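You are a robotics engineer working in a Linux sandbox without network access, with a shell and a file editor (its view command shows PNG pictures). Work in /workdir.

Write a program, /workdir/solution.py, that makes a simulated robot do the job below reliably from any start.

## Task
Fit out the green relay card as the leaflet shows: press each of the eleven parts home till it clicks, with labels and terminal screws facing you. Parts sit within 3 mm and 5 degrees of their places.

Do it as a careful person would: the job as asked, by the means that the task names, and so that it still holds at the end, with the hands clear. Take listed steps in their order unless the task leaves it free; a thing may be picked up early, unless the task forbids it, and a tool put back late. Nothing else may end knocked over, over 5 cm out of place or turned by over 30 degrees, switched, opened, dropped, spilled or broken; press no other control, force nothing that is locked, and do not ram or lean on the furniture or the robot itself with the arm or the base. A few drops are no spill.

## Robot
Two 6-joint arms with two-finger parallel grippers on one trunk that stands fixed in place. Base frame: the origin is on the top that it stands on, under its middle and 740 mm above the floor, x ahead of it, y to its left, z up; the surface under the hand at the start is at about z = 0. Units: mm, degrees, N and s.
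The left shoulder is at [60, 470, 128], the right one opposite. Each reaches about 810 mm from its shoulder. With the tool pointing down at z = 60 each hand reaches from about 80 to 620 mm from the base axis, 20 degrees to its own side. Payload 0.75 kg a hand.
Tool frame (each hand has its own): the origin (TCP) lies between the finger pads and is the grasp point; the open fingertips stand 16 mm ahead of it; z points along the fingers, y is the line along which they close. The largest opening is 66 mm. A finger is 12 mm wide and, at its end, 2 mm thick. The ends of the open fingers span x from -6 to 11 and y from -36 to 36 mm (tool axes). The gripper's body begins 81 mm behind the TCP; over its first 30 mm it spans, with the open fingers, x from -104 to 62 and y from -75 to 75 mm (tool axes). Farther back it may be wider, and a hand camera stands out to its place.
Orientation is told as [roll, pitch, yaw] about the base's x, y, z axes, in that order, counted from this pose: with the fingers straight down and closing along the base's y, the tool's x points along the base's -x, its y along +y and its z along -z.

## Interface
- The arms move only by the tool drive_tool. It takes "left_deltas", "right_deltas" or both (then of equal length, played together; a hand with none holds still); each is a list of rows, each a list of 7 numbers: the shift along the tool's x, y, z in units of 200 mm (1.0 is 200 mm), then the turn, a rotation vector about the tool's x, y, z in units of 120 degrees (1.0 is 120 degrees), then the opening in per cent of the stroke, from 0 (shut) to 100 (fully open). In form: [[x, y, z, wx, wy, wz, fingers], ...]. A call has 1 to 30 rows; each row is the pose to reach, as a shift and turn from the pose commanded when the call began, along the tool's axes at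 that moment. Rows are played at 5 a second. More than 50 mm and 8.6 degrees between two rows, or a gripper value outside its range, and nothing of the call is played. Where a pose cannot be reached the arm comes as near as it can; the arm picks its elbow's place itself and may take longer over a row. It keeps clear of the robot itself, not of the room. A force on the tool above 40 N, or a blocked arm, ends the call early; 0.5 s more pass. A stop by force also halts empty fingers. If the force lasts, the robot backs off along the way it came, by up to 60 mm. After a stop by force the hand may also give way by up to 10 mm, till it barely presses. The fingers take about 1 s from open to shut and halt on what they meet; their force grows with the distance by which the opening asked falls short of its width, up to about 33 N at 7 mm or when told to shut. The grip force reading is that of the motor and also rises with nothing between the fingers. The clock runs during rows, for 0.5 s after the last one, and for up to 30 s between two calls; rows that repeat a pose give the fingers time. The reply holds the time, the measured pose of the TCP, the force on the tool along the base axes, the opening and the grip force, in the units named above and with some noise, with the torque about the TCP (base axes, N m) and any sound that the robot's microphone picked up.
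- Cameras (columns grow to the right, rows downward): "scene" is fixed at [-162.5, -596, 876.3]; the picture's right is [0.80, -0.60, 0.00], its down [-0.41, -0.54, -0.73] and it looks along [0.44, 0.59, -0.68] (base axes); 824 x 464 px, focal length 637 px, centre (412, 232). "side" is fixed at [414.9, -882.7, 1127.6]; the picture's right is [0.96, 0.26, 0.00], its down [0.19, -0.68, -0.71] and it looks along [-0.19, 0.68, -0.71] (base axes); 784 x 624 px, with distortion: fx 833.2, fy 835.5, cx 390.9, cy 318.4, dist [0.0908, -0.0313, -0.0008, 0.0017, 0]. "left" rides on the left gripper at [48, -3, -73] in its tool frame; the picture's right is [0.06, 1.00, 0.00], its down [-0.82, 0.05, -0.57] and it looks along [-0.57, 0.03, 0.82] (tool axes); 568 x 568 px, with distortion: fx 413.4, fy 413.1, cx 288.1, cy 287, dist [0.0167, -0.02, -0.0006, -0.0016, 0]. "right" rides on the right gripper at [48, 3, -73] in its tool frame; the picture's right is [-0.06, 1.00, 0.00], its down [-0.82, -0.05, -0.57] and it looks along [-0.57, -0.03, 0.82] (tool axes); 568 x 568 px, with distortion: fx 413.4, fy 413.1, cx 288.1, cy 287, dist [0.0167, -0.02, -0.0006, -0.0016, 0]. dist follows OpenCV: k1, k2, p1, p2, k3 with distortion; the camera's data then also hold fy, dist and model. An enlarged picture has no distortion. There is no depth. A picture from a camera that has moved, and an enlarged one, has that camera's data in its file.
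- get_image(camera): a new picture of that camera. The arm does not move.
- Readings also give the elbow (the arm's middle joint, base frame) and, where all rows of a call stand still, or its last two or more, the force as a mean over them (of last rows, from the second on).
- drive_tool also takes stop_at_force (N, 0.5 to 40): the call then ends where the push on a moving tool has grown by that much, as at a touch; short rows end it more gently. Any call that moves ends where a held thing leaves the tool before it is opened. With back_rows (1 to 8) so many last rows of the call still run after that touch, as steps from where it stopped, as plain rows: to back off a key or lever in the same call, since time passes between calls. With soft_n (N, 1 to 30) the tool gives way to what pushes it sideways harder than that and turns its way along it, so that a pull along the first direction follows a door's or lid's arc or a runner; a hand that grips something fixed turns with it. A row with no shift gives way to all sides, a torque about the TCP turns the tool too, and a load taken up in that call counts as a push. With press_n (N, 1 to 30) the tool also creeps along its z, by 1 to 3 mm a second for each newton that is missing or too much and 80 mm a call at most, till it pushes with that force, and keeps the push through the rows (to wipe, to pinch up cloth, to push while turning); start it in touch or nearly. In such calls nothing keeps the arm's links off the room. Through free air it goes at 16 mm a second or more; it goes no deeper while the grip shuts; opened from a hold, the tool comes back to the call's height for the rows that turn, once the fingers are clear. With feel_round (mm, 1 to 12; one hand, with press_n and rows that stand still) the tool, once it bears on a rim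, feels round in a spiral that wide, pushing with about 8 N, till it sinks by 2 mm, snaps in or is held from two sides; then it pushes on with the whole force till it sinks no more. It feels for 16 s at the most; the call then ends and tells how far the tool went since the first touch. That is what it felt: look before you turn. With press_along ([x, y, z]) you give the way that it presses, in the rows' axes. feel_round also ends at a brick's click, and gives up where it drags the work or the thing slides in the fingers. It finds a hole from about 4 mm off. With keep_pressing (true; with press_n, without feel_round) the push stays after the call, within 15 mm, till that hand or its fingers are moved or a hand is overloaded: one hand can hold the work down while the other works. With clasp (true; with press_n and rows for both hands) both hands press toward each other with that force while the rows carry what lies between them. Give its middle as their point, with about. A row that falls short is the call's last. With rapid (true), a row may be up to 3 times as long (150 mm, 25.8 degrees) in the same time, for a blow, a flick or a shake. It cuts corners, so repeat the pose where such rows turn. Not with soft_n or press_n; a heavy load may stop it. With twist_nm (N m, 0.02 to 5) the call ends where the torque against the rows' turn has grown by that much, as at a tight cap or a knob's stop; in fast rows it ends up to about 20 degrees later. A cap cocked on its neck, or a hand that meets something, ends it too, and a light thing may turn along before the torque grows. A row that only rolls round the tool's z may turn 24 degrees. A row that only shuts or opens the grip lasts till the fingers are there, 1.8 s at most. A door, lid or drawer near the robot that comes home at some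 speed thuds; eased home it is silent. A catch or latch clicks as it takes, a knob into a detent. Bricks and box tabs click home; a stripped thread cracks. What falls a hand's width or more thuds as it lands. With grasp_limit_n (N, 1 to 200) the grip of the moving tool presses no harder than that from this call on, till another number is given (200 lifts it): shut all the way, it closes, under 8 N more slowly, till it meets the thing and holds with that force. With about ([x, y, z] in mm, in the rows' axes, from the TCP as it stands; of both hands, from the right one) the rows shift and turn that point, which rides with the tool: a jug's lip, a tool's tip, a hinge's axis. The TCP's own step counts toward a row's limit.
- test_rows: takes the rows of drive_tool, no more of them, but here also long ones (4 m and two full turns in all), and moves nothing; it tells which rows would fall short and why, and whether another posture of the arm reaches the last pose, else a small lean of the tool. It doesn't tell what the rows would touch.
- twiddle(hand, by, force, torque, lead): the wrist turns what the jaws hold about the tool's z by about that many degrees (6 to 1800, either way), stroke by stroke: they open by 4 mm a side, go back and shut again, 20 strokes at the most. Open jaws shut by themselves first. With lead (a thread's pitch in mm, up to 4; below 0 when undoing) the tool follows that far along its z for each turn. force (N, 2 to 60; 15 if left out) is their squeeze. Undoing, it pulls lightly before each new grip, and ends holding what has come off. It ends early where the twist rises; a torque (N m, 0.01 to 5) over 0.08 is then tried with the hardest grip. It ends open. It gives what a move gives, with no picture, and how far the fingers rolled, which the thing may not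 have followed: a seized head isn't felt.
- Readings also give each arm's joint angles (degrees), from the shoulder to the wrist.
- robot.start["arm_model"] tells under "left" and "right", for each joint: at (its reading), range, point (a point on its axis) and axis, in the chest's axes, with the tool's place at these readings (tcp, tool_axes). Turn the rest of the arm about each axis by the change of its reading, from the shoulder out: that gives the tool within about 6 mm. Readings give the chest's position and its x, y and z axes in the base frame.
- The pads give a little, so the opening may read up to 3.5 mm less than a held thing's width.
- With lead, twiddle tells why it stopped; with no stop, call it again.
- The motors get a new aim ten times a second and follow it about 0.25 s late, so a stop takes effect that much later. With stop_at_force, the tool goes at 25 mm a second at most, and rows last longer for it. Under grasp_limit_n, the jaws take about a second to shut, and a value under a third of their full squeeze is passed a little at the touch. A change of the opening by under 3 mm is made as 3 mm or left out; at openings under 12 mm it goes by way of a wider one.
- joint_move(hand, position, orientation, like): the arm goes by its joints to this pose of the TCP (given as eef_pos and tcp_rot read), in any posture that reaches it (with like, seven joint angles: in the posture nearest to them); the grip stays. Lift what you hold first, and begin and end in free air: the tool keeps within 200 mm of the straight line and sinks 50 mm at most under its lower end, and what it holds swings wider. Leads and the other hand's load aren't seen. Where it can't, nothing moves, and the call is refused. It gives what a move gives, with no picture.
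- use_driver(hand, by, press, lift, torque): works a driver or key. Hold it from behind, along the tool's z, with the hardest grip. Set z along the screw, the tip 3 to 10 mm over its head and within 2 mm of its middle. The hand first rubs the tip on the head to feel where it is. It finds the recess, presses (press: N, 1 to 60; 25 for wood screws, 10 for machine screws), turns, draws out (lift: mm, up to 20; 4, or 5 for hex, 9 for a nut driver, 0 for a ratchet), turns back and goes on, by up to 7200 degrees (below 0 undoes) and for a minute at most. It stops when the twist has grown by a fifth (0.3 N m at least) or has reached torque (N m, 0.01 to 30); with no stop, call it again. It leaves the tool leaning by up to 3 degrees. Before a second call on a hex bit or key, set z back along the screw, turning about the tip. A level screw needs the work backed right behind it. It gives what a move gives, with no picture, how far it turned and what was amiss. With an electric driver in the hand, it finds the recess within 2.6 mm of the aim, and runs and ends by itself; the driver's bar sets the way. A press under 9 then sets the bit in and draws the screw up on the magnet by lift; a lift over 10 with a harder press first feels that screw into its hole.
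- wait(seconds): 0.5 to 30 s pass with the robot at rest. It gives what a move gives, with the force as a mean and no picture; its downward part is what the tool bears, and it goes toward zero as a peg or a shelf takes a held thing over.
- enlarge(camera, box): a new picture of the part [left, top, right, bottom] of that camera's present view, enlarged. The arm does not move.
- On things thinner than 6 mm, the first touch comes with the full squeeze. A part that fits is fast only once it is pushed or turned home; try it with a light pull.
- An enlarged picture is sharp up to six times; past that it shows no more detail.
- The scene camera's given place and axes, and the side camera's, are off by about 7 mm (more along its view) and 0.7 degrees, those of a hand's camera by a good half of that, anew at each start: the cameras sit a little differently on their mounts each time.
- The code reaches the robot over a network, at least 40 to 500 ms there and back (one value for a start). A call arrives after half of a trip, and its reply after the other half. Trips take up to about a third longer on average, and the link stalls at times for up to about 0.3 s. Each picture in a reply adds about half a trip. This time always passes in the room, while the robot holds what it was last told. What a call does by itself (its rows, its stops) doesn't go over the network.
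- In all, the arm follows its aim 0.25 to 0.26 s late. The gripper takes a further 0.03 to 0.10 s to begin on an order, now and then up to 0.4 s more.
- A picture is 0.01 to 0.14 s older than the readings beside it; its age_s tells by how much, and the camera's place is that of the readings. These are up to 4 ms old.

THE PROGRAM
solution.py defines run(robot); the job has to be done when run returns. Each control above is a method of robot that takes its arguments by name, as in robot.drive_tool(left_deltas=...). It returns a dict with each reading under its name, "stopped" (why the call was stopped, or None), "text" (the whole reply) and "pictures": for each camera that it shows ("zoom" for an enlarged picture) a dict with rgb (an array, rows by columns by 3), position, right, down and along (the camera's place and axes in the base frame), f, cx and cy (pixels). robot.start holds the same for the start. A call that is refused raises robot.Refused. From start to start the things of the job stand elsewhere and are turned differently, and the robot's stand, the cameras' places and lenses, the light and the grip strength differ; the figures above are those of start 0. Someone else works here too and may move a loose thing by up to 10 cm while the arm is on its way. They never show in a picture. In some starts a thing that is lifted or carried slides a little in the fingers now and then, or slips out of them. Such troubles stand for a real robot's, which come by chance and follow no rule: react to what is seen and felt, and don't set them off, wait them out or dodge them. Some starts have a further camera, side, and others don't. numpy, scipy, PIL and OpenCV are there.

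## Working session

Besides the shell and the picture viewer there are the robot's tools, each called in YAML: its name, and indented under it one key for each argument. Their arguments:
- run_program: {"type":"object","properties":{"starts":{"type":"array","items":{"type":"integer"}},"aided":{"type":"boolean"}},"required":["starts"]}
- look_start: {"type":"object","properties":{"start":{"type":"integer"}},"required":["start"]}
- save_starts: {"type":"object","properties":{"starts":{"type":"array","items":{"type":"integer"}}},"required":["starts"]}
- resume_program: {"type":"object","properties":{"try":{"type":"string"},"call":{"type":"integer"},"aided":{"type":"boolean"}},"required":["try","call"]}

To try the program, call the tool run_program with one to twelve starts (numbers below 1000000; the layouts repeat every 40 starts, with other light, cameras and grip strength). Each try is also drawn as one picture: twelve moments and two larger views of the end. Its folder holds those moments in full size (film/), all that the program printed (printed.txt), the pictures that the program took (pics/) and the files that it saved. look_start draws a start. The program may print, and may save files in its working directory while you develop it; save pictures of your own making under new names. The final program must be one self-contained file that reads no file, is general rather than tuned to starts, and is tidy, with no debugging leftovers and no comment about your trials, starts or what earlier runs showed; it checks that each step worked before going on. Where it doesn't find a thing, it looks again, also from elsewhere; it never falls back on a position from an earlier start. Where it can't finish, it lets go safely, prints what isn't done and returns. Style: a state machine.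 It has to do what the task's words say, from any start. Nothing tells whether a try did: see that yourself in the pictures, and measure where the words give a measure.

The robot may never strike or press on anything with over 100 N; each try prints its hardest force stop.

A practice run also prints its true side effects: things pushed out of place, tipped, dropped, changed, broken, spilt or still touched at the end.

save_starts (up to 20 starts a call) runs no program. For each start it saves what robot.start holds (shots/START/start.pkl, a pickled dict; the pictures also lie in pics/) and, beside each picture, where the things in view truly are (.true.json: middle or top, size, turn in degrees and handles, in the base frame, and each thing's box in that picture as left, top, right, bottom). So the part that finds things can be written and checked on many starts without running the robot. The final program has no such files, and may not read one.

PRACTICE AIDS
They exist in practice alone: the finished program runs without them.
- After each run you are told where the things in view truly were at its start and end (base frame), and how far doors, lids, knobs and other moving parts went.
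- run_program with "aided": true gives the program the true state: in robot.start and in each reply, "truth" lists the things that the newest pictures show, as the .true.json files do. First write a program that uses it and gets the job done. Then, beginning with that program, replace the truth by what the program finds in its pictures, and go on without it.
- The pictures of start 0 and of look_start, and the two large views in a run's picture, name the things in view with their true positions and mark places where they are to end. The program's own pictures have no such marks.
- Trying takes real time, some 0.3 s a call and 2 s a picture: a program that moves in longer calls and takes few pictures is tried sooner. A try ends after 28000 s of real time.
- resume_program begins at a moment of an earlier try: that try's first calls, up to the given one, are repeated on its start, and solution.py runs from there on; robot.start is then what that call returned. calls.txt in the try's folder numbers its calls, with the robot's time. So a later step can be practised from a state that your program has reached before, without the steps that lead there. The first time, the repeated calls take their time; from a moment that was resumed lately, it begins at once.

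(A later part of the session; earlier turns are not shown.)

```bash
cd /workdir && cat src/s65_find.py src/s66_detect.py src/s70_bench.py
```

```text
from s60_motion import *


# ---------------------------------------------------------------- finding large things

TABLE = np.array([(-30, -400), (600, 560)])
PLAN_GRAIN = 4.0
PLAN = np.stack(np.meshgrid(np.arange(-60, 660, PLAN_GRAIN), np.arange(-640, 640, PLAN_GRAIN)), -1)


def colour_plan(shots, colour, height):
    """A plan of the table: where a colour shows at that height (up to 1) and where not (down to -1)."""
    points = np.dstack([PLAN, np.full(PLAN.shape[:2], height)])
    total, count = np.zeros((2, *PLAN.shape[:2]), np.float32)
    for shot in shots:
        pixels, valid = shot.colours(points)
        valid &= norm(points - shot.camera[:3, 3]) < 600
        total += valid * (2 * likeness(pixels, COLOUR[colour]) - 1)
        count += valid
    return total / np.maximum(count, 1)


def find_slab(plan, size, yaws):
    """The score and pose of the rectangle that stands out best in a colour plan."""
    steps = np.arange(-int(norm(size) / 2 / PLAN_GRAIN) - 5, int(norm(size) / 2 / PLAN_GRAIN) + 6) * PLAN_GRAIN
    grid = np.stack(np.meshgrid(steps, steps), -1)
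    found = []
    for yaw in yaws:
        beyond = (np.abs(grid @ rot(EZ * yaw)[:2, :2]) - np.array(size) / 2).max(-1)
        inside, ring = beyond <= 0, (beyond > 2) & (beyond < 18)
        _, score, _, (column, row) = cv2.minMaxLoc(cv2.filter2D(
            plan, -1, 0.6 * inside / inside.sum() - 0.4 * ring / ring.sum(), borderType=cv2.BORDER_CONSTANT))
        found.append((score, pose(rot(EZ * yaw), (*PLAN[row, column], 0))))
    return max(found, key=lambda entry: entry[0])


def find_card(shot, expected):
    """The card in a shot that shows most of it, or None."""
    def guesses():
        if expected is not None:
            yield expected
        slab = find_slab(colour_plan([shot], 'board', BOARD_TOP), (240, 170), np.arange(0, 180, 6) * DEG)[1]
        for offset in ((0, 0, 0), (0, 0, 20), (0, 0, -20), (0, 15, 0), (0, -15, 0)):
            yield slab @ shift(offset)
            yield slab @ turn(EZ * np.pi) @ shift(offset)

    for guess in guesses():
        fit = fit_shape([shot], CARD, guess, [20, 16, 12, 8, 4, 2, 1], 2, belief(30, 0.1))
        if fit.quality > 0.35:
            fit = fit_shape([shot], CARD, fit.frame, [6, 4, 2, 1, 1], 2, belief(30, 0.1))
        if fit.quality > 0.62 and fit.support > 600:
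            return fit
    return None


def colour_balance(shot, card):
    """The gains that take a camera's colour cast out, going by the grey sockets."""
    points = np.array([(x + step, 55, 26) for x in SOCKETS_X for step in range(-16, 17, 4)])
    pixels, shown = shot.colours(apply(card, points))
    if shown.sum() < 8:
        return shot.pictures[0].balance
    colour = np.median(pixels[shown], 0)
    return shot.pictures[0].balance * np.exp(HUE[COLOUR['socket']] - colour + colour.mean())


def find_box(shots, shape, colour):
    """The holder or the tray, or None."""
    plan = colour_plan(shots, colour, 0.85 * shape.high[2])
    score, frame = find_slab(plan, (shape.high - shape.low)[:2], np.arange(0, 180, 5) * DEG)
    if score < 0.45:
        return None
    return Thing(shape, fit_shape(shots, shape, frame, [8, 5, 3, 2], 4, belief((10, 10, 0.1), (1e-3, 1e-3, 0.2))).frame)


def find_leaflets(shots, card):
    """The leaflets that stand behind the card, and the wall behind them."""
    behind = PLAN[..., 0] - card[0, 3]
    plan = colour_plan(shots, 'white', 3) * (behind > 100) * (behind < 270) * (PLAN[..., 1] < card[1, 3] + 305)
    things = []
    while len(things) < 2:
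        score, foot = find_slab(plan, (12, 420), np.arange(-8, 9) * DEG)
        if things and score < 0.04:
            break
        things.append(Thing(LEAFLET, foot @ shift(-7, 0, 0) @ LEAFLET_SLOPE))
        plan = plan * (np.abs(PLAN[..., 1] - foot[1, 3]) > 330)
    return things + [Thing(WALL, shift(things[0].frame[0, 3] + 185, 0, 0))]
from s65_find import *


# ---------------------------------------------------------------- finding parts

LYING = belief((6, 6, 1.5), (1.5 * DEG, 1.5 * DEG, 15 * DEG))
ANYHOW = belief(10, 15 * DEG)


def among(shot, things, middle, radius):
    """A shot as a view in which these things may hide what lies within radius of middle."""
    eye = shot.camera[:3, 3]
    near = [thing for thing in things
            if norm(np.cross(thing.middle - eye, unit(middle - eye))) < thing.shape.radius + radius]
    return View(shot.camera, shot.pictures, shot.blockers + [(thing.shape, thing.frame, -0.3) for thing in near])


def corner_map(logs, weights, sigma):
    """Where a picture has edges in more than one direction."""
    du, dv = (cv2.Sobel(logs, cv2.CV_32F, *order, scale=1 / 8) for order in ((1, 0), (0, 1)))
    products = np.dstack([dot(du, du), dot(du, dv), dot(dv, dv)])
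    energy = products[..., 0] + products[..., 2]
    strong = np.maximum(energy - 4 * np.median(energy), 0) / (energy + 1e-9)
    uu, uv, vv = cv2.split(cv2.GaussianBlur(products * (weights * strong / (energy + 0.003))[..., None], (0, 0), sigma))
    return 4 * (uu + vv - np.hypot(uu - vv, 2 * uv))


class Lookout:
    """Tells where a shot shows something that the known things do not account for."""

    def __init__(self, shot, things):
        self.shot, picture = shot, shot.pictures[0]
        steps = np.arange(0.5, picture.size[0] - 1, 2)
        grid = np.stack(np.meshgrid(steps, steps), -1)
        self.logs = np.log(picture.sample(grid, 1.4) + DARK_FLOOR)
        self.rays = unit(np.dstack([(grid - picture.centre) / picture.f, np.ones(grid.shape[:2])])) @ shot.camera[:3, :3].T
        self.points = shot.camera[:3, 3] + self.rays * (shot.camera[2, 3] - 10) / np.maximum(-self.rays[..., 2:], 0.01)
        self.clearness = (np.clip((560 - norm(self.points - shot.camera[:3, 3])) / 400, 0, 1) * -self.rays[..., 2]) ** 0.3
        self.weights = ((self.points[..., :2] > TABLE[0]) & (self.points[..., :2] < TABLE[1])).all(-1).astype(np.float32)
        self.expected = np.full(grid.shape[:2], UNKNOWN)
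        for shape, frame, margin in shot.blockers:
            self.blank(Thing(shape, frame), margin + 1)
        for thing in things:
            if thing.shape in (CARD, HOLDER, TRAY):
                self.expected = np.minimum(self.expected, self.render(thing, 0))
            else:
                self.blank(thing, 3 + 0.04 * thing.shape.radius)

    def render(self, thing, margin):
        rays = self.rays[1::3, 1::3]
        hit = thing.shape.cast(apply(inv(thing.frame), self.shot.camera[:3, 3]),
                               rays.reshape(-1, 3) @ thing.frame[:3, :3], margin, False)[1]
        return cv2.resize(thing.shape.colours[hit].reshape(rays.shape[:2]).astype(np.uint8),
                          self.weights.shape, interpolation=cv2.INTER_NEAREST)

    def blank(self, thing, margin):
        self.weights *= self.render(thing, margin) == UNKNOWN

    def hints(self, kind):
        """Places where a part of this kind may lie: their promise, this shot and the point."""
        if kind.colour:
            alike = likeness(LOG_PALETTE, COLOUR[kind.colour]) > 0.2
            alike[UNKNOWN] = False
        else:
            alike = np.arange(UNKNOWN + 1) < UNKNOWN
        weights = self.weights * (1 - 0.9 * cv2.dilate(alike[self.expected].astype(np.float32), np.ones((7, 7))))
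        sigma = 0.3 * kind.shape.radius
        if kind.colour:
            suits = likeness(self.logs, COLOUR[kind.colour], 0.5) ** 2
            promise = cv2.GaussianBlur(suits * weights, (0, 0), sigma) * np.sqrt(np.maximum(
                corner_map(self.logs, self.weights * cv2.dilate(suits, np.ones((5, 5))), sigma), 0))
        else:
            promise = corner_map(self.logs, weights, sigma)
        size = 2 * int(sigma) + 1
        peaks = (promise == cv2.dilate(promise, np.ones((size, size)))) & (promise > 0.02)
        whole = cv2.GaussianBlur(self.weights, (0, 0), 1.5 * sigma, borderType=cv2.BORDER_CONSTANT)
        return [(value, self.shot, point) for value, point in zip((promise * self.clearness * whole ** 2)[peaks], self.points[peaks])]


def standing(down):
    """Axes that point this direction of a thing straight down."""
    return Rotation.align_vectors([-EZ], [down])[0].as_matrix()


def spread_directions(count):
    heights = (2 * np.arange(count) + 1) / count - 1
    angles = np.arange(count) * np.pi * (3 - np.sqrt(5))
    return np.c_[np.sqrt(1 - heights[:, None] ** 2) * np.c_[np.cos(angles), np.sin(angles)], heights]


def guesses(view, kind, point, radius, downs, floor):
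    """The poses, along the line of sight to point, in which a kind's outline suits a view best."""
    shape, eye = kind.shape, view.camera[:3, 3]
    heights = floor + ((shape.corners - shape.middle) @ np.transpose(downs)).max(0)
    middles = eye + np.outer(eye[2] - heights, point - eye) / (eye[2] - point[2])
    grain = max(shape.radius / 28, 0.9 * norm(point - eye) / view.pictures[0].f)
    window = Window(view, view.pictures[0], middles[heights.argmax()], 1.15 * shape.radius + radius + 3, grain)
    found = []
    for down, middle in zip(downs, middles):
        upright = pose(standing(down)) @ shift(-shape.middle)
        turned = sorted((window.match(shape, pose(rot(EZ * yaw), middle) @ upright, radius)
                         for yaw in np.arange(0, 360, 12) * DEG), key=lambda entry: -entry[0])
        found += [(score - 0.015 * min(rank, 5), frame) for rank, (score, frame) in enumerate(turned)]
    return [frame for _, frame in distinct(kind, found, 7)]


def distinct(kind, ways, count):
    """The best few of these rated poses that differ in how the part is turned."""
    best = []
    for rating, frame in sorted(ways, key=lambda way: -way[0]):
        if len(best) < count and all(kind.gap(frame, other)[1] > 28 * DEG for _, other in best):
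            best.append((rating, frame))
    return best


def rated(views, kind, frame, prior):
    """A rating (0 to 1) and the pose for a part that is fitted to these views."""
    shape, spacing = kind.shape, kind.shape.radius / 16
    frame = fit_shape(views, shape, frame, [4, 3, 2, 1.5], spacing, prior).frame
    fits = [fit_shape([view], shape, frame, [2.5, 1.5, 0.8], spacing, belief(2, 1.5 * DEG)) for view in views]
    marks = np.array([fit.quality for fit in fits])
    if shape.opaque.any():
        marks += 0.35 * ([view.colour_match(shape, fit.frame, kind.colour) for view, fit in zip(views, fits)] - marks)
    seen = np.array([fit.support / max(fit.quality, 0.01) for fit in fits])
    unusual = 0.08 * (frame[2, 2] < -0.9)
    return marks @ seen / max(seen.sum(), 4.5 * shape.radius * len(views)) - unusual, frame


def readings(views, kind, point, radius, downs, floor=0.0):
    """The ways in which a part may lie near point, with their ratings, the best one first."""
    ways = [rated(views, kind, frame, ANYHOW if floor else LYING)
            for frame in guesses(views[0], kind, point, radius, downs, floor)]
    loose = [rated(views, kind, frame, ANYHOW) for _, frame in distinct(kind, ways, 3)]
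    return distinct(kind, ways + [(rating - 0.04, frame) for rating, frame in loose], 4)


def best_views(shots, things, middle, radius, count):
    """The views that show a place best."""
    probes = middle + radius * 0.7 * spread_directions(12) * (1, 1, 0.3)
    views = [among(shot, things, middle, radius + 10) for shot in shots]
    worth = np.array([view.colours(probes)[1].mean() ** 2 / norm(view.camera[:3, 3] - middle) for view in views])
    return [views[index] for index in np.argsort(-worth)[:count] if worth[index] > 0.5 * worth.max()]


def floor_at(things, point):
    """The height of what lies under a point."""
    above = np.r_[point[:2], 60]
    return max([0] + [60 - thing.shape.cast(apply(inv(thing.frame), above), -thing.frame[None, 2, :3])[0][0]
                      for thing in things if thing.shape in (CARD, HOLDER, TRAY)])


def fits_in(kind, frame, blocks):
    """Whether a part could lie there: on something, and not inside anything."""
    shape = kind.shape
    points = np.vstack([shape.corners, shape.middle + 0.5 * (shape.corners - shape.middle), shape.middle])
    return -9 < clearance(frame, balls(points, 0), blocks)[0] < 9


def candidates(lookouts, things, blocks, kind, wanted):
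    """Where parts of a kind seem to lie: ratings and poses, the best one first."""
    found, tried = [], []
    radius = kind.shape.radius
    for _, shot, point in sorted((hint for lookout in lookouts for hint in lookout.hints(kind)), key=lambda hint: -hint[0]):
        eye = shot.camera[:3, 3]
        if any(norm(np.cross(place - eye, unit(point - eye))) < reach for place, reach in tried):
            continue
        view = among(shot, things, point, 2 * radius)
        ways = readings([view], kind, point, 0.75 * radius, kind.rests(), 0.7 * floor_at(things, point))
        middle = apply(ways[0][1], kind.shape.middle)
        if ways[0][0] > 0.4:
            views = best_views([lookout.shot for lookout in lookouts], things, middle, radius, 3) or [view]
            ways = [rated(views, kind, frame, prior) for _, frame in ways[:3] for prior in (LYING, ANYHOW)]
        found.append(max(((rating * fits_in(kind, frame, blocks), frame) for rating, frame in ways), key=lambda way: way[0]))
        tried.append((middle, 1.1 * radius) if found[-1][0] > 0.62 else (point, 0.5 * radius))
        if sum(rating > 0.76 - 0.02 * len(found) for rating, _ in found) >= wanted or len(found) > 14:
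            break
    return sorted(found, key=lambda way: -way[0])
from s66_detect import *


# ---------------------------------------------------------------- the work place

CELLS = np.array([(x, y, 5.0) for x in range(0, 561, 28) for y in range(-370, 561, 28)])


def as_shape(blocks):
    """Boxes round these blocks, for telling what they hide."""
    return Shape([box(0, 0, *(2 * (b.half[:2] + b.rounding)), -b.half[2], b.half[2], 'black').moved(b.frame)
                  if not b.rounding else cylinder(0, 0, b.rounding, -b.half[2], b.half[2], 'black').moved(b.frame)
                  for b in blocks])


class Bench:
    """What is known of the work place, and how the hands get about in it."""

    def __init__(self, robot):
        self.arms = self.left, self.right = [Arm(robot, side) for side in ('left', 'right')]
        self.calibration = Calibration(self.arms)
        self.things, self.refuted = [], []
        self.parts = [Part(kind.shape, None, kind, seat) for kind in KINDS for seat in kind.seats]
        self.stand = [rod((0, 0, 0), (0, 0, 38), 52), rod((0, 0, 38), (0, 0, 110), 42),
                      rod((0, 0, 90), (-140, 0, 600), 28)]
        for arm in self.arms:
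            foot = arm.linkage.shoulder * (1, 1, 0)
            self.stand += [rod(foot, foot + 22 * EZ, 110), rod(foot, foot + 160 * EZ, 70)]
        self.out = set(self.arms)

    @property
    def card(self):
        return self.calibration.card

    def other(self, arm):
        return self.right if arm is self.left else self.left

    def arm_blocks(self, arm):
        tool, joints, _ = arm.linkage.chain(arm.joints)
        return [rod(joints[1], joints[2], 60), rod(joints[2], joints[3], 50),
                Block(tool @ shift(-25, 0, -110), np.array([90, 75, 127]))]

    def known(self, without=None):
        """The things whose places are known."""
        things = self.things + self.parts + ([] if self.card is None else [Thing(CARD, self.card)])
        return [thing for thing in things if thing is not without and thing.frame is not None]

    def fixed_blocks(self, without=None):
        return self.stand + [block for thing in self.known(without) for block in blocks_of(thing.shape, thing.frame)]

    def blocks(self, arm, without=None):
        """Everything that an arm has to keep clear of."""
        return self.arm_blocks(self.other(arm)) + self.fixed_blocks(without)

    def go(self, arm, goal, load=None):
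        """Takes a hand, with the thing that it holds, to a pose in free air; the other one makes way."""
        self.park(self.other(arm))
        self.out.add(arm)
        self.follow(arm, goal, load)

    def follow(self, arm, goal, load=None):
        points = hand_balls(max(arm.gap, arm.opening))
        if load:
            points = np.vstack([points, balls(apply(load.frame, grid_points(load.shape.low, load.shape.high, 14)), 0)])
        arm.local_offsets = np.zeros(6)
        stopped = arm.drive(route(arm, goal, points, self.blocks(arm)), 1)
        if stopped:
            raise Trouble('the hand was stopped on its way: ' + stopped)

    def park(self, arm):
        if arm in self.out:
            self.follow(arm, home_pose(arm))
            self.out.remove(arm)

    def look(self, arm, points=None, border=10):
        shot = arm.look(points, border)
        shoulder, elbow = arm.linkage.chain(arm.joints)[1][1:3]
        robot = self.stand + self.arm_blocks(self.other(arm)) + [rod(shoulder, elbow, 45)]
        shot.blockers.append((as_shape(robot), np.eye(4), 0))
        return shot

    def register(self, shot, load=None):
        """Corrects where the hand is by as much of the card as a shot shows.  Gives whether any did."""
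        hiding = [(part.shape, part.frame, 2) for part in self.parts if part.frame is not None]
        hiding += [(load.shape, shot.tool @ load.frame, 3)] if load else []
        view = View(shot.camera, shot.pictures, shot.blockers + hiding)
        fit = fit_shape([view], CARD, self.card, [6, 4, 2, 1, 0.7], 1.5, belief(3, 0.7 * DEG))
        DEV('register', q=fit.quality, support=fit.support, tool=difference(self.card @ inv(fit.frame) @ shot.tool, shot.tool))
        if fit.quality < 0.6 or fit.support < 60:
            return False
        shot.arm.anchor(shot, self.card @ inv(fit.frame))
        return True

    def free_outlooks(self, arm, *arguments):
        tools = outlooks(arm, *arguments)
        return tools[clearance(tools, hand_balls(FULL_GAP)[::3], self.blocks(arm)) > 25]

    def effort(self, arm, tools):
        """About how many seconds the arm needs to get to these poses."""
        return (np.abs(arm.linkage.solve(tools) - arm.joints) * (2.5, 2.5, 2, 2, 2, 1.8)).max(-1)

    def calibrate(self, arm, count):
        """Looks at the card in postures that differ as much as may be.  Gives the shots."""
        shots, postures, seen = [], [], 0
        for attempt in range(count + 6):
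            ahead = (260, (60, -90, 210)[attempt % 3], 0)
            tools = self.free_outlooks(arm, ahead if self.card is None else self.card[:3, 3],
                                       330 if arm is self.right or not seen else 260, (0, 15, 30, 42), 12)
            joints = arm.linkage.solve(tools)
            novelty = np.min([norm(joints - posture) for posture in postures] + [np.full(len(tools), 1.5)], 0)
            steepness = -(tools @ arm.mount)[:, 2, 2]
            best = np.argmax(novelty + 2 * steepness - 0.15 * self.effort(arm, tools))
            postures.append(joints[best])
            self.go(arm, tools[best])
            shots.append(self.look(arm))
            if not self.calibration.has_mount(arm):
                self.calibration.find_mount(arm, shots[-1])
            fit = find_card(arm.placed(shots[-1]), self.card)
            if fit:
                arm.balance = colour_balance(shots[-1], fit.frame)
                for shot in shots:
                    shot.pictures[0].set_balance(arm.balance)
                self.calibration.add(shots[-1], fit)
                seen += 1
            if seen == count:
                return shots
        raise Trouble('the card was not found')

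    def sight(self, arm, cameras, cells):
        """How well (0 to 1) each camera pose shows each cell of the table."""
        steps = (np.arange(24) - 11.5) / 18
        rays = unit(np.dstack([*np.meshgrid(steps, steps, indexing='ij'), np.ones((24, 24))])).reshape(-1, 3)
        free = np.isinf(finger_shape(FULL_GAP).cast(arm.mount[:3, 3], rays @ arm.mount[:3, :3].T, 4)[0]).reshape(24, 24)
        free[[0, -1]] = free[:, [0, -1]] = False
        toward = cells - cameras[:, None, :3, 3]
        seen = toward @ cameras[:, :3, :3]
        at = np.clip(seen[..., :2] / np.maximum(seen[..., 2:], 1) * 18 + 12, 0, 23).astype(int)
        return (free[at[..., 0], at[..., 1]] * np.clip((480 - norm(seen)) / 90, 0, 1)
                * np.clip((-unit(toward)[..., 2] - 0.6) / 0.2, 0, 1))

    def scan(self, arm, cells, need):
        """Yields shots of the table till the cells are seen as well as they need to be."""
        self.park(self.other(arm))
        targets = np.unique(np.round(cells[need > 0.3] / 90) * 90, axis=0)
        tools = self.free_outlooks(arm, targets, 320, (0, 22))
        sights = self.sight(arm, tools @ arm.mount, cells)
        need = need.copy()
        while len(tools) and (sights @ need).max() > 6:
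            best = np.argmax(sights @ need / (8 + self.effort(arm, tools)))
            self.go(arm, tools[best])
            shot = self.look(arm)
            need *= 1 - sights[best] * np.where(shot.unhidden(cells), 1, 0.7)
            yield shot
```

```bash
cd /workdir && cat src/s72_seek.py src/s75_plan.py
```

```text
from s70_bench import *


# ---------------------------------------------------------------- looking for the parts

def survey(bench):
    """Calibrates both arms, looks the table over and notes what stands on it."""
    bench.things = [Thing(LEAFLET, shift(420, y, 0) @ LEAFLET_SLOPE) for y in (-560, -140, 280)]
    bench.things.append(Thing(WALL, shift(610, 0, 0)))
    shots = []
    for arm, count in ((bench.left, 4), (bench.right, 3)):
        shots += bench.calibrate(arm, count)
        need = own_cells(bench, arm)
        for shot in shots:
            need *= 1 - bench.sight(shot.arm, shot.arm.placed(shot).camera[None], CELLS)[0] * shot.unhidden(CELLS)
        shots += bench.scan(arm, CELLS, need)
    boxes = find_box(shots, HOLDER, 'black'), find_box(shots, TRAY, 'red')
    bench.things = find_leaflets(shots, bench.card) + [thing for thing in boxes if thing]
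    spot_parts(bench, shots, 0.45)


def own_cells(bench, arm):
    """1 for the cells of the table on an arm's side, else 0."""
    bare = np.min([block.distance(CELLS) for block in bench.stand], 0) > 0
    return 1.0 * (bare & ((CELLS[:, 1] > 0) == (arm is bench.left)))


def spot_parts(bench, shots, least):
    """Seeks the missing parts in these shots, the most striking kinds first."""
    lookouts = [Lookout(shot, bench.known()) for shot in shots]
    for kind in sorted(KINDS, key=lambda k: (not k.shape.opaque.any(), k.shape.radius < 25, not k.colour, not k.keyed)):
        missing = [part for part in bench.parts if part.kind is kind and part.frame is None]
        placed = [part for part in bench.parts if part.frame is not None]
        if not missing:
            continue
        blocks = bench.fixed_blocks() + [Block(part.frame @ shift(part.shape.middle), part.shape.high - part.shape.middle)
                                         for part in placed]
        for rating, frame in candidates(lookouts, bench.known(), blocks, kind, len(missing)):
            middle = apply(frame, kind.shape.middle)
            taken = any(norm(middle - part.middle) < 25 for part in placed if part.kind is kind)
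            refuted = any(norm(middle - place) < 10 for other, place in bench.refuted if other is kind)
            if missing and rating > least and not taken and not refuted:
                placed.append(missing.pop())
                placed[-1].frame = frame
                DEV('spotted', kind.name, rating, frame)
                for lookout in lookouts:
                    lookout.blank(placed[-1], 3)


def search(bench, part, last_seen):
    """Looks for a part round where it was last, then all over the table."""
    shots = []
    for arm in bench.arms:
        arm.opening = FULL_GAP
    for reach in (130, 2000):
        near = norm((CELLS - last_seen)[:, :2]) < reach
        for arm in sorted(bench.arms, key=lambda arm: norm(arm.linkage.shoulder - last_seen)):
            for shot in bench.scan(arm, CELLS, near * own_cells(bench, arm)):
                shots.append(shot)
                spot_parts(bench, [shot], 0.66)
                if part.frame is not None:
                    return
        spot_parts(bench, shots, 0.55 if reach < 200 else 0.42)
        if part.frame is not None:
            return
    bench.refuted = []
    raise Trouble('it is nowhere to be seen')


def close_view(bench, part, earlier):
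    """A view of a part from close by, and from another side than the earlier ones."""
    middle, radius = part.middle, part.shape.radius
    others = bench.known(part)
    probes = apply(part.frame, part.shape.middle + (part.shape.high - part.shape.middle) * spread_directions(14))
    choices = []
    for arm in bench.arms:
        tools = bench.free_outlooks(arm, middle, 190, (22, 40))
        eyes = (tools @ arm.mount)[:, :3, 3]
        worth = {tuple(eye): among(View(shift(eye), []), others, middle, radius).unhidden(probes).mean()
                 + sum(min(norm(eye - view.camera[:3, 3]), 170) / 200 for view in earlier) + norm((eye - middle)[:2]) / 400
                 for eye in np.unique(eyes.round(), axis=0)}
        bias = 0.15 * (arm in bench.out) - norm(arm.linkage.shoulder - middle) / 600
        choices += [(worth[tuple(eye)] + bias - 0.06 * effort, arm, tool)
                    for eye, tool, effort in zip(eyes.round(), tools, bench.effort(arm, tools))]
    if not choices:
        raise Trouble('it lies out of reach')
    _, arm, tool = max(choices, key=lambda choice: choice[0])
    arm.opening = FULL_GAP
    bench.go(arm, tool)
    shot = bench.look(arm, middle + (radius + 35) * spread_directions(20))
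    bench.register(shot)
    for thing in others:
        if isinstance(thing, Part) and not thing.home or thing.shape is HOLDER:
            refresh(bench, shot, thing)
    return among(shot, others, middle, radius + 30)


def refresh(bench, shot, thing):
    """Sets a thing's place by a shot, if it shows there."""
    view = among(shot, bench.known(thing), thing.middle, thing.shape.radius)
    fit = fit_shape([view], thing.shape, thing.frame, [4, 2.5, 1.5, 1], 1.5, belief((3, 3, 1), 0.7 * DEG))
    if fit.quality > 0.6 and fit.support > 60:
        thing.frame = fit.frame


def inspect(bench, part):
    """Looks at a part till it is clear how it lies.  Gives whether it is there at all."""
    kind, views = part.kind, []
    ways = [(0, part.frame)]
    for _ in range(3):
        views.insert(0, close_view(bench, part, views))
        lowest = apply(part.frame, kind.shape.corners)[:, 2].min()
        arguments = views, kind, part.middle, 14
        ways = [rated(views, kind, frame, LYING) for _, frame in ways]
        ways = distinct(kind, ways + readings(*arguments, kind.rests(), lowest * (lowest > 5)), 4)
        if 0.42 < ways[0][0] < 0.7 and kind.shape.radius < 25:
            ways = distinct(kind, ways + readings(*arguments, spread_directions(70), max(lowest, 1)), 4)
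        DEV('inspect', kind.name, [float(w[0]) for w in ways], ways[0][1], moved=kind.gap(ways[0][1], part.frame))
        SNAP(f'inspect {ways[0][0]:.2f}', views[0], kind.shape, ways[0][1])
        if ways[0][0] < 0.45:
            return False
        part.frame = ways[0][1]
        if ways[0][0] > 0.62 and all(rating < ways[0][0] - 0.1 / len(views) for rating, _ in ways[1:]):
            return True
    return ways[0][0] > 0.52
from s72_seek import *


# ---------------------------------------------------------------- choosing a grasp

MOST_TILT = 56 * DEG
FINGER_PLAY = (7, 4.5, 2.5)


@dataclass
class Move:
    """How an arm is to take a part, and where to."""
    cost: float
    arm: Arm
    hold: Hold
    grasp: np.ndarray   # the tool's pose in the part's frame
    opening: float
    target: np.ndarray
    seats: bool


def bearings(kind):
    """For each way in which the fingers may lie on a part: the hold, and the tool's pose in the part's frame."""
    holds, grasps = [], []
    for hold, sign, angle in itertools.product(kind.holds, (1, -1), np.arange(0, 360, 5) * DEG):
        across = sign * np.eye(3)[hold.axis]
        ahead = rot(across * angle) @ np.eye(3)[hold.axis - 1]
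        holds.append(hold)
        grasps.append(pose(np.c_[np.cross(across, ahead), across, ahead], hold.middle) @ shift(-TIP))
    return holds, np.array(grasps)


def way_out(tool):
    """The direction nearest to straight up in which the open fingers slide off a part."""
    return unit(EZ - tool[2, 1] * tool[:3, 1])


def strain(arm, tools, tilt_weight):
    """The cost of holding a hand in these poses; infinite where the arm cannot."""
    tilt = np.arccos(np.clip(-tools[..., 2, 2], -1, 1))
    costs = np.full(tilt.shape, np.inf)
    upright = tools[tilt < MOST_TILT]
    room = np.minimum(*(slack(arm, arm.linkage.solve(shift(0, 0, rise) @ upright)) for rise in (0, 35)))
    costs[tilt < MOST_TILT] = np.where(room > 0, np.exp(-np.abs(room) / (8 * DEG)), np.inf)
    return costs + tilt_weight * tilt ** 2 + 8 * tools[..., 2, 1] ** 2


def crowding(room, least, scale):
    return np.where(room > least, 3 * np.exp(-np.abs(room - least) / scale), np.inf)


def body_crowding(tools, costs, blocks):
    """The costs with that of the room for the gripper's body added."""
    costs, open_to = costs.copy(), np.isfinite(costs)
    costs[open_to] += crowding(clearance(tools[open_to], BODY_BALLS, blocks), 0, 4)
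    return costs


def place_tips(kind, hold, grasp, stations, seats):
    """Shifts a grasp over the held faces to where it grips well and has room.

    The stations are the part's poses, each with the blocks round it.  Gives the cost, the grasp and the opening.
    """
    plane = np.delete(np.eye(3), hold.axis, 0)
    half = plane @ hold.half
    offsets = np.stack(np.meshgrid(*np.linspace(-np.maximum(0.8 * half, 4), np.maximum(0.8 * half, 4), 11).T), -1).reshape(-1, 2)
    edge = offsets[:, None] + np.outer(np.linspace(-5, 5, 15), plane @ grasp[:3, 0])
    touch = np.clip((half - np.abs(edge)).min(-1) / min(3.5, half.min()), 0, 1)
    contact = (edge * touch[..., None]).sum(1) / np.maximum(touch.sum(1), 1e-6)[:, None]
    costs = np.where(touch.mean(1) > 0.08, hold.cost - 0.8 * np.log(touch.mean(1) + 1e-6), np.inf)
    costs += 0.4 * dot(contact / half, contact / half)
    if seats:
        costs += 0.04 * norm((hold.middle + contact @ plane - kind.crown) * (1, 1, 0) @ plane.T) ** 2
    grasps = np.array([shift(offset @ plane) @ grasp for offset in offsets])
    for frame, _ in stations:
        costs[clearance(frame @ grasps, finger_balls(hold.width)[::2], []) < -0.5] = np.inf
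    grasps, costs = grasps[np.isfinite(costs)], costs[np.isfinite(costs)]
    if not len(costs):
        return np.inf, grasp, FULL_GAP
    openings = np.minimum(hold.width + 2 * np.array(FINGER_PLAY), FULL_GAP)
    for frame, blocks in stations[::-1]:
        blocks = [block for block in blocks + blocks_of(kind.shape, frame) if block.distance(frame[None, :3, 3])[0] < 90]
        rooms = np.array([clearance(frame @ grasps, finger_balls(opening), blocks, -9, 6) for opening in openings])
        costs = costs + crowding(rooms, 0.3, 1.5).min(0)
    best = costs.argmin()
    return costs[best], grasps[best], openings[rooms[:, best].argmax()]


def spots(kind, frame, blocks, count, seed):
    """Poses in which a part, now in frame, could be laid down on free table, and what speaks against each."""
    shape, random = kind.shape, np.random.default_rng(seed)
    places = random.uniform((70, -280, 8), (450, 380, 8), (count, 3))
    room = np.min([block.distance(places) for block in blocks], 0) - shape.radius
    places, room = places[room > 12], room[room > 12]
    rests = np.array(kind.rests())
    present = np.max([rests @ twin[:3, :3] @ -frame[2, :3] for twin in kind.twins], 0)
    chances = 1 + len(rests) * (present == present.max())
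    chosen = random.choice(len(rests), len(places), p=chances / chances.sum())
    uprights = [shift(0, 0, max((shape.corners - shape.middle) @ down)) @ pose(standing(down)) @ shift(-shape.middle)
                for down in rests]
    frames = np.array([pose(rot(EZ * random.uniform(0, 2 * np.pi)), place * (1, 1, 0)) @ uprights[rest]
                       for place, rest in zip(places, chosen)])
    return frames, 1.5 * np.exp(-room / 20) + 1.5 * (present < present.max())[chosen]


def resting_place(bench, arm, kind, load):
    """The handiest pose in which to lay down what a hand holds."""
    blocks = bench.fixed_blocks()
    frames, costs = spots(kind, arm.tool @ load.frame, blocks, 3000, 0)
    tools = frames @ inv(load.frame)
    costs = body_crowding(tools, costs + strain(arm, tools, 0.6), blocks)
    costs += norm(tools[:, :3, 3] - arm.tool[:3, 3]) / 200 + np.maximum(-clearance(tools, finger_balls(arm.gap), []), 0)
    return frames[costs.argmin()]


class Planner:
    """Finds the next move for a part: into its seat, or to a spot from where that can be done."""

    def __init__(self, bench, part, seat, failures):
        self.bench, self.part, self.kind = bench, part, part.kind
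        self.holds, self.grasps = bearings(part.kind)
        self.blocks = bench.fixed_blocks(part)
        self.seats = [seat @ twin for twin in part.kind.twins]
        self.seed = len(failures)
        self.hold_costs = np.array([hold.cost for hold in self.holds])
        self.take = self.costs_at(part.frame, 0.6)
        for arm, tool in failures:
            alike = [apart(tool, part.frame @ grasp) < np.array([25, 25 * DEG]) for grasp in self.grasps]
            self.take[bench.arms.index(arm)] += 2.0 * np.all(alike, 1)
        self.fit = np.array([self.costs_at(frame, 3.0) for frame in self.seats])

    def costs_at(self, frame, tilt_weight):
        """For each arm and bearing: the cost of holding the part in this pose."""
        tools = frame @ self.grasps
        return np.array([body_crowding(tools, strain(arm, tools, tilt_weight), self.blocks) for arm in self.bench.arms])

    def best_move(self, source, targets, costs, seats, tries):
        """The best move by costs for each target, arm and bearing, once the fingers' room is counted in."""
        best = None
        costs = costs + self.hold_costs
        queue = costs.min((0, 1))
        for _ in range(tries):
            index = queue.argmin()
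            if queue[index] >= (best.cost if best else np.inf):
                break
            target, arm = np.unravel_index(costs[..., index].argmin(), costs.shape[:2])
            hold, stations = self.holds[index], [(source, self.blocks), (targets[target], self.blocks)]
            extra, grasp, opening = place_tips(self.kind, hold, self.grasps[index], stations, seats)
            cost = costs[target, arm, index] + extra - hold.cost
            if cost < (best.cost if best else np.inf):
                best = Move(cost, self.bench.arms[arm], hold, grasp, opening, targets[target], seats)
            queue += min(extra - hold.cost, 2) / 2 * (np.abs(self.grasps[:, :3, 1:3] - self.grasps[index, :3, 1:3]).max((1, 2)) < 0.2)
            queue[index] = np.inf
        return best

    def into_seat(self, source, take, tries):
        return self.best_move(source, self.seats, take + self.fit, True, tries)

    def rough_costs(self, frames, costs):
        """For each pose of the part: the least cost of holding it there too, by the joints alone."""
        least = np.full(len(frames), np.inf)
        for arm, row in zip(self.bench.arms, costs + self.hold_costs):
            usable = np.flatnonzero(np.isfinite(row))
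            for first in range(0, len(usable), 20):
                some = usable[first:first + 20]
                tools = frames[:, None] @ self.grasps[some]
                low = (tools[..., 2, :3] @ BODY_CORNERS.T).min(-1) + tools[..., 2, 3] < 6
                least = np.minimum(least, np.where(low, np.inf, strain(arm, tools, 0.6) + row[some]).min(1))
        return least

    def by_way_of_table(self):
        """The first of two moves, with the cost of both."""
        take = self.take.copy()
        for index in np.flatnonzero(np.isfinite(take).any(0)):
            if index % 2:
                take[:, index] = np.inf
            else:
                take[:, index] += place_tips(self.kind, self.holds[index], self.grasps[index],
                                             [(self.part.frame, self.blocks)], False)[0] - self.hold_costs[index]
        frames, against = spots(self.kind, self.part.frame, self.blocks, 5000, self.seed)
        rough = against + self.rough_costs(frames, take) + np.minimum(self.rough_costs(frames, self.fit.min(0)), 30)
        take = np.where(np.isfinite(take), self.take, np.inf)
        moves = []
        for index in np.argsort(rough)[:min(np.isfinite(rough).sum(), 150)]:
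            there = self.costs_at(frames[index], 0.6)
            onward = min((there + self.fit + self.hold_costs).min(), 30)
            moves.append((against[index] + (take + there + self.hold_costs).min() + onward, onward, index, there))
        best = None
        for _, onward, index, there in sorted(moves, key=lambda entry: entry[0])[:4]:
            move = self.best_move(self.part.frame, [frames[index]], (take + there)[None], False, 6)
            if move:
                second = self.into_seat(frames[index], there, 3)
                move.cost += against[index] + (second.cost if second else 30)
                best = move if best is None or move.cost < best.cost else best
        return best

    def next_move(self):
        direct = self.into_seat(self.part.frame, self.take, 30)
        if direct and direct.cost < 5:
            return direct
        return min(filter(None, (direct, self.by_way_of_table())), key=lambda move: move.cost, default=None)
```

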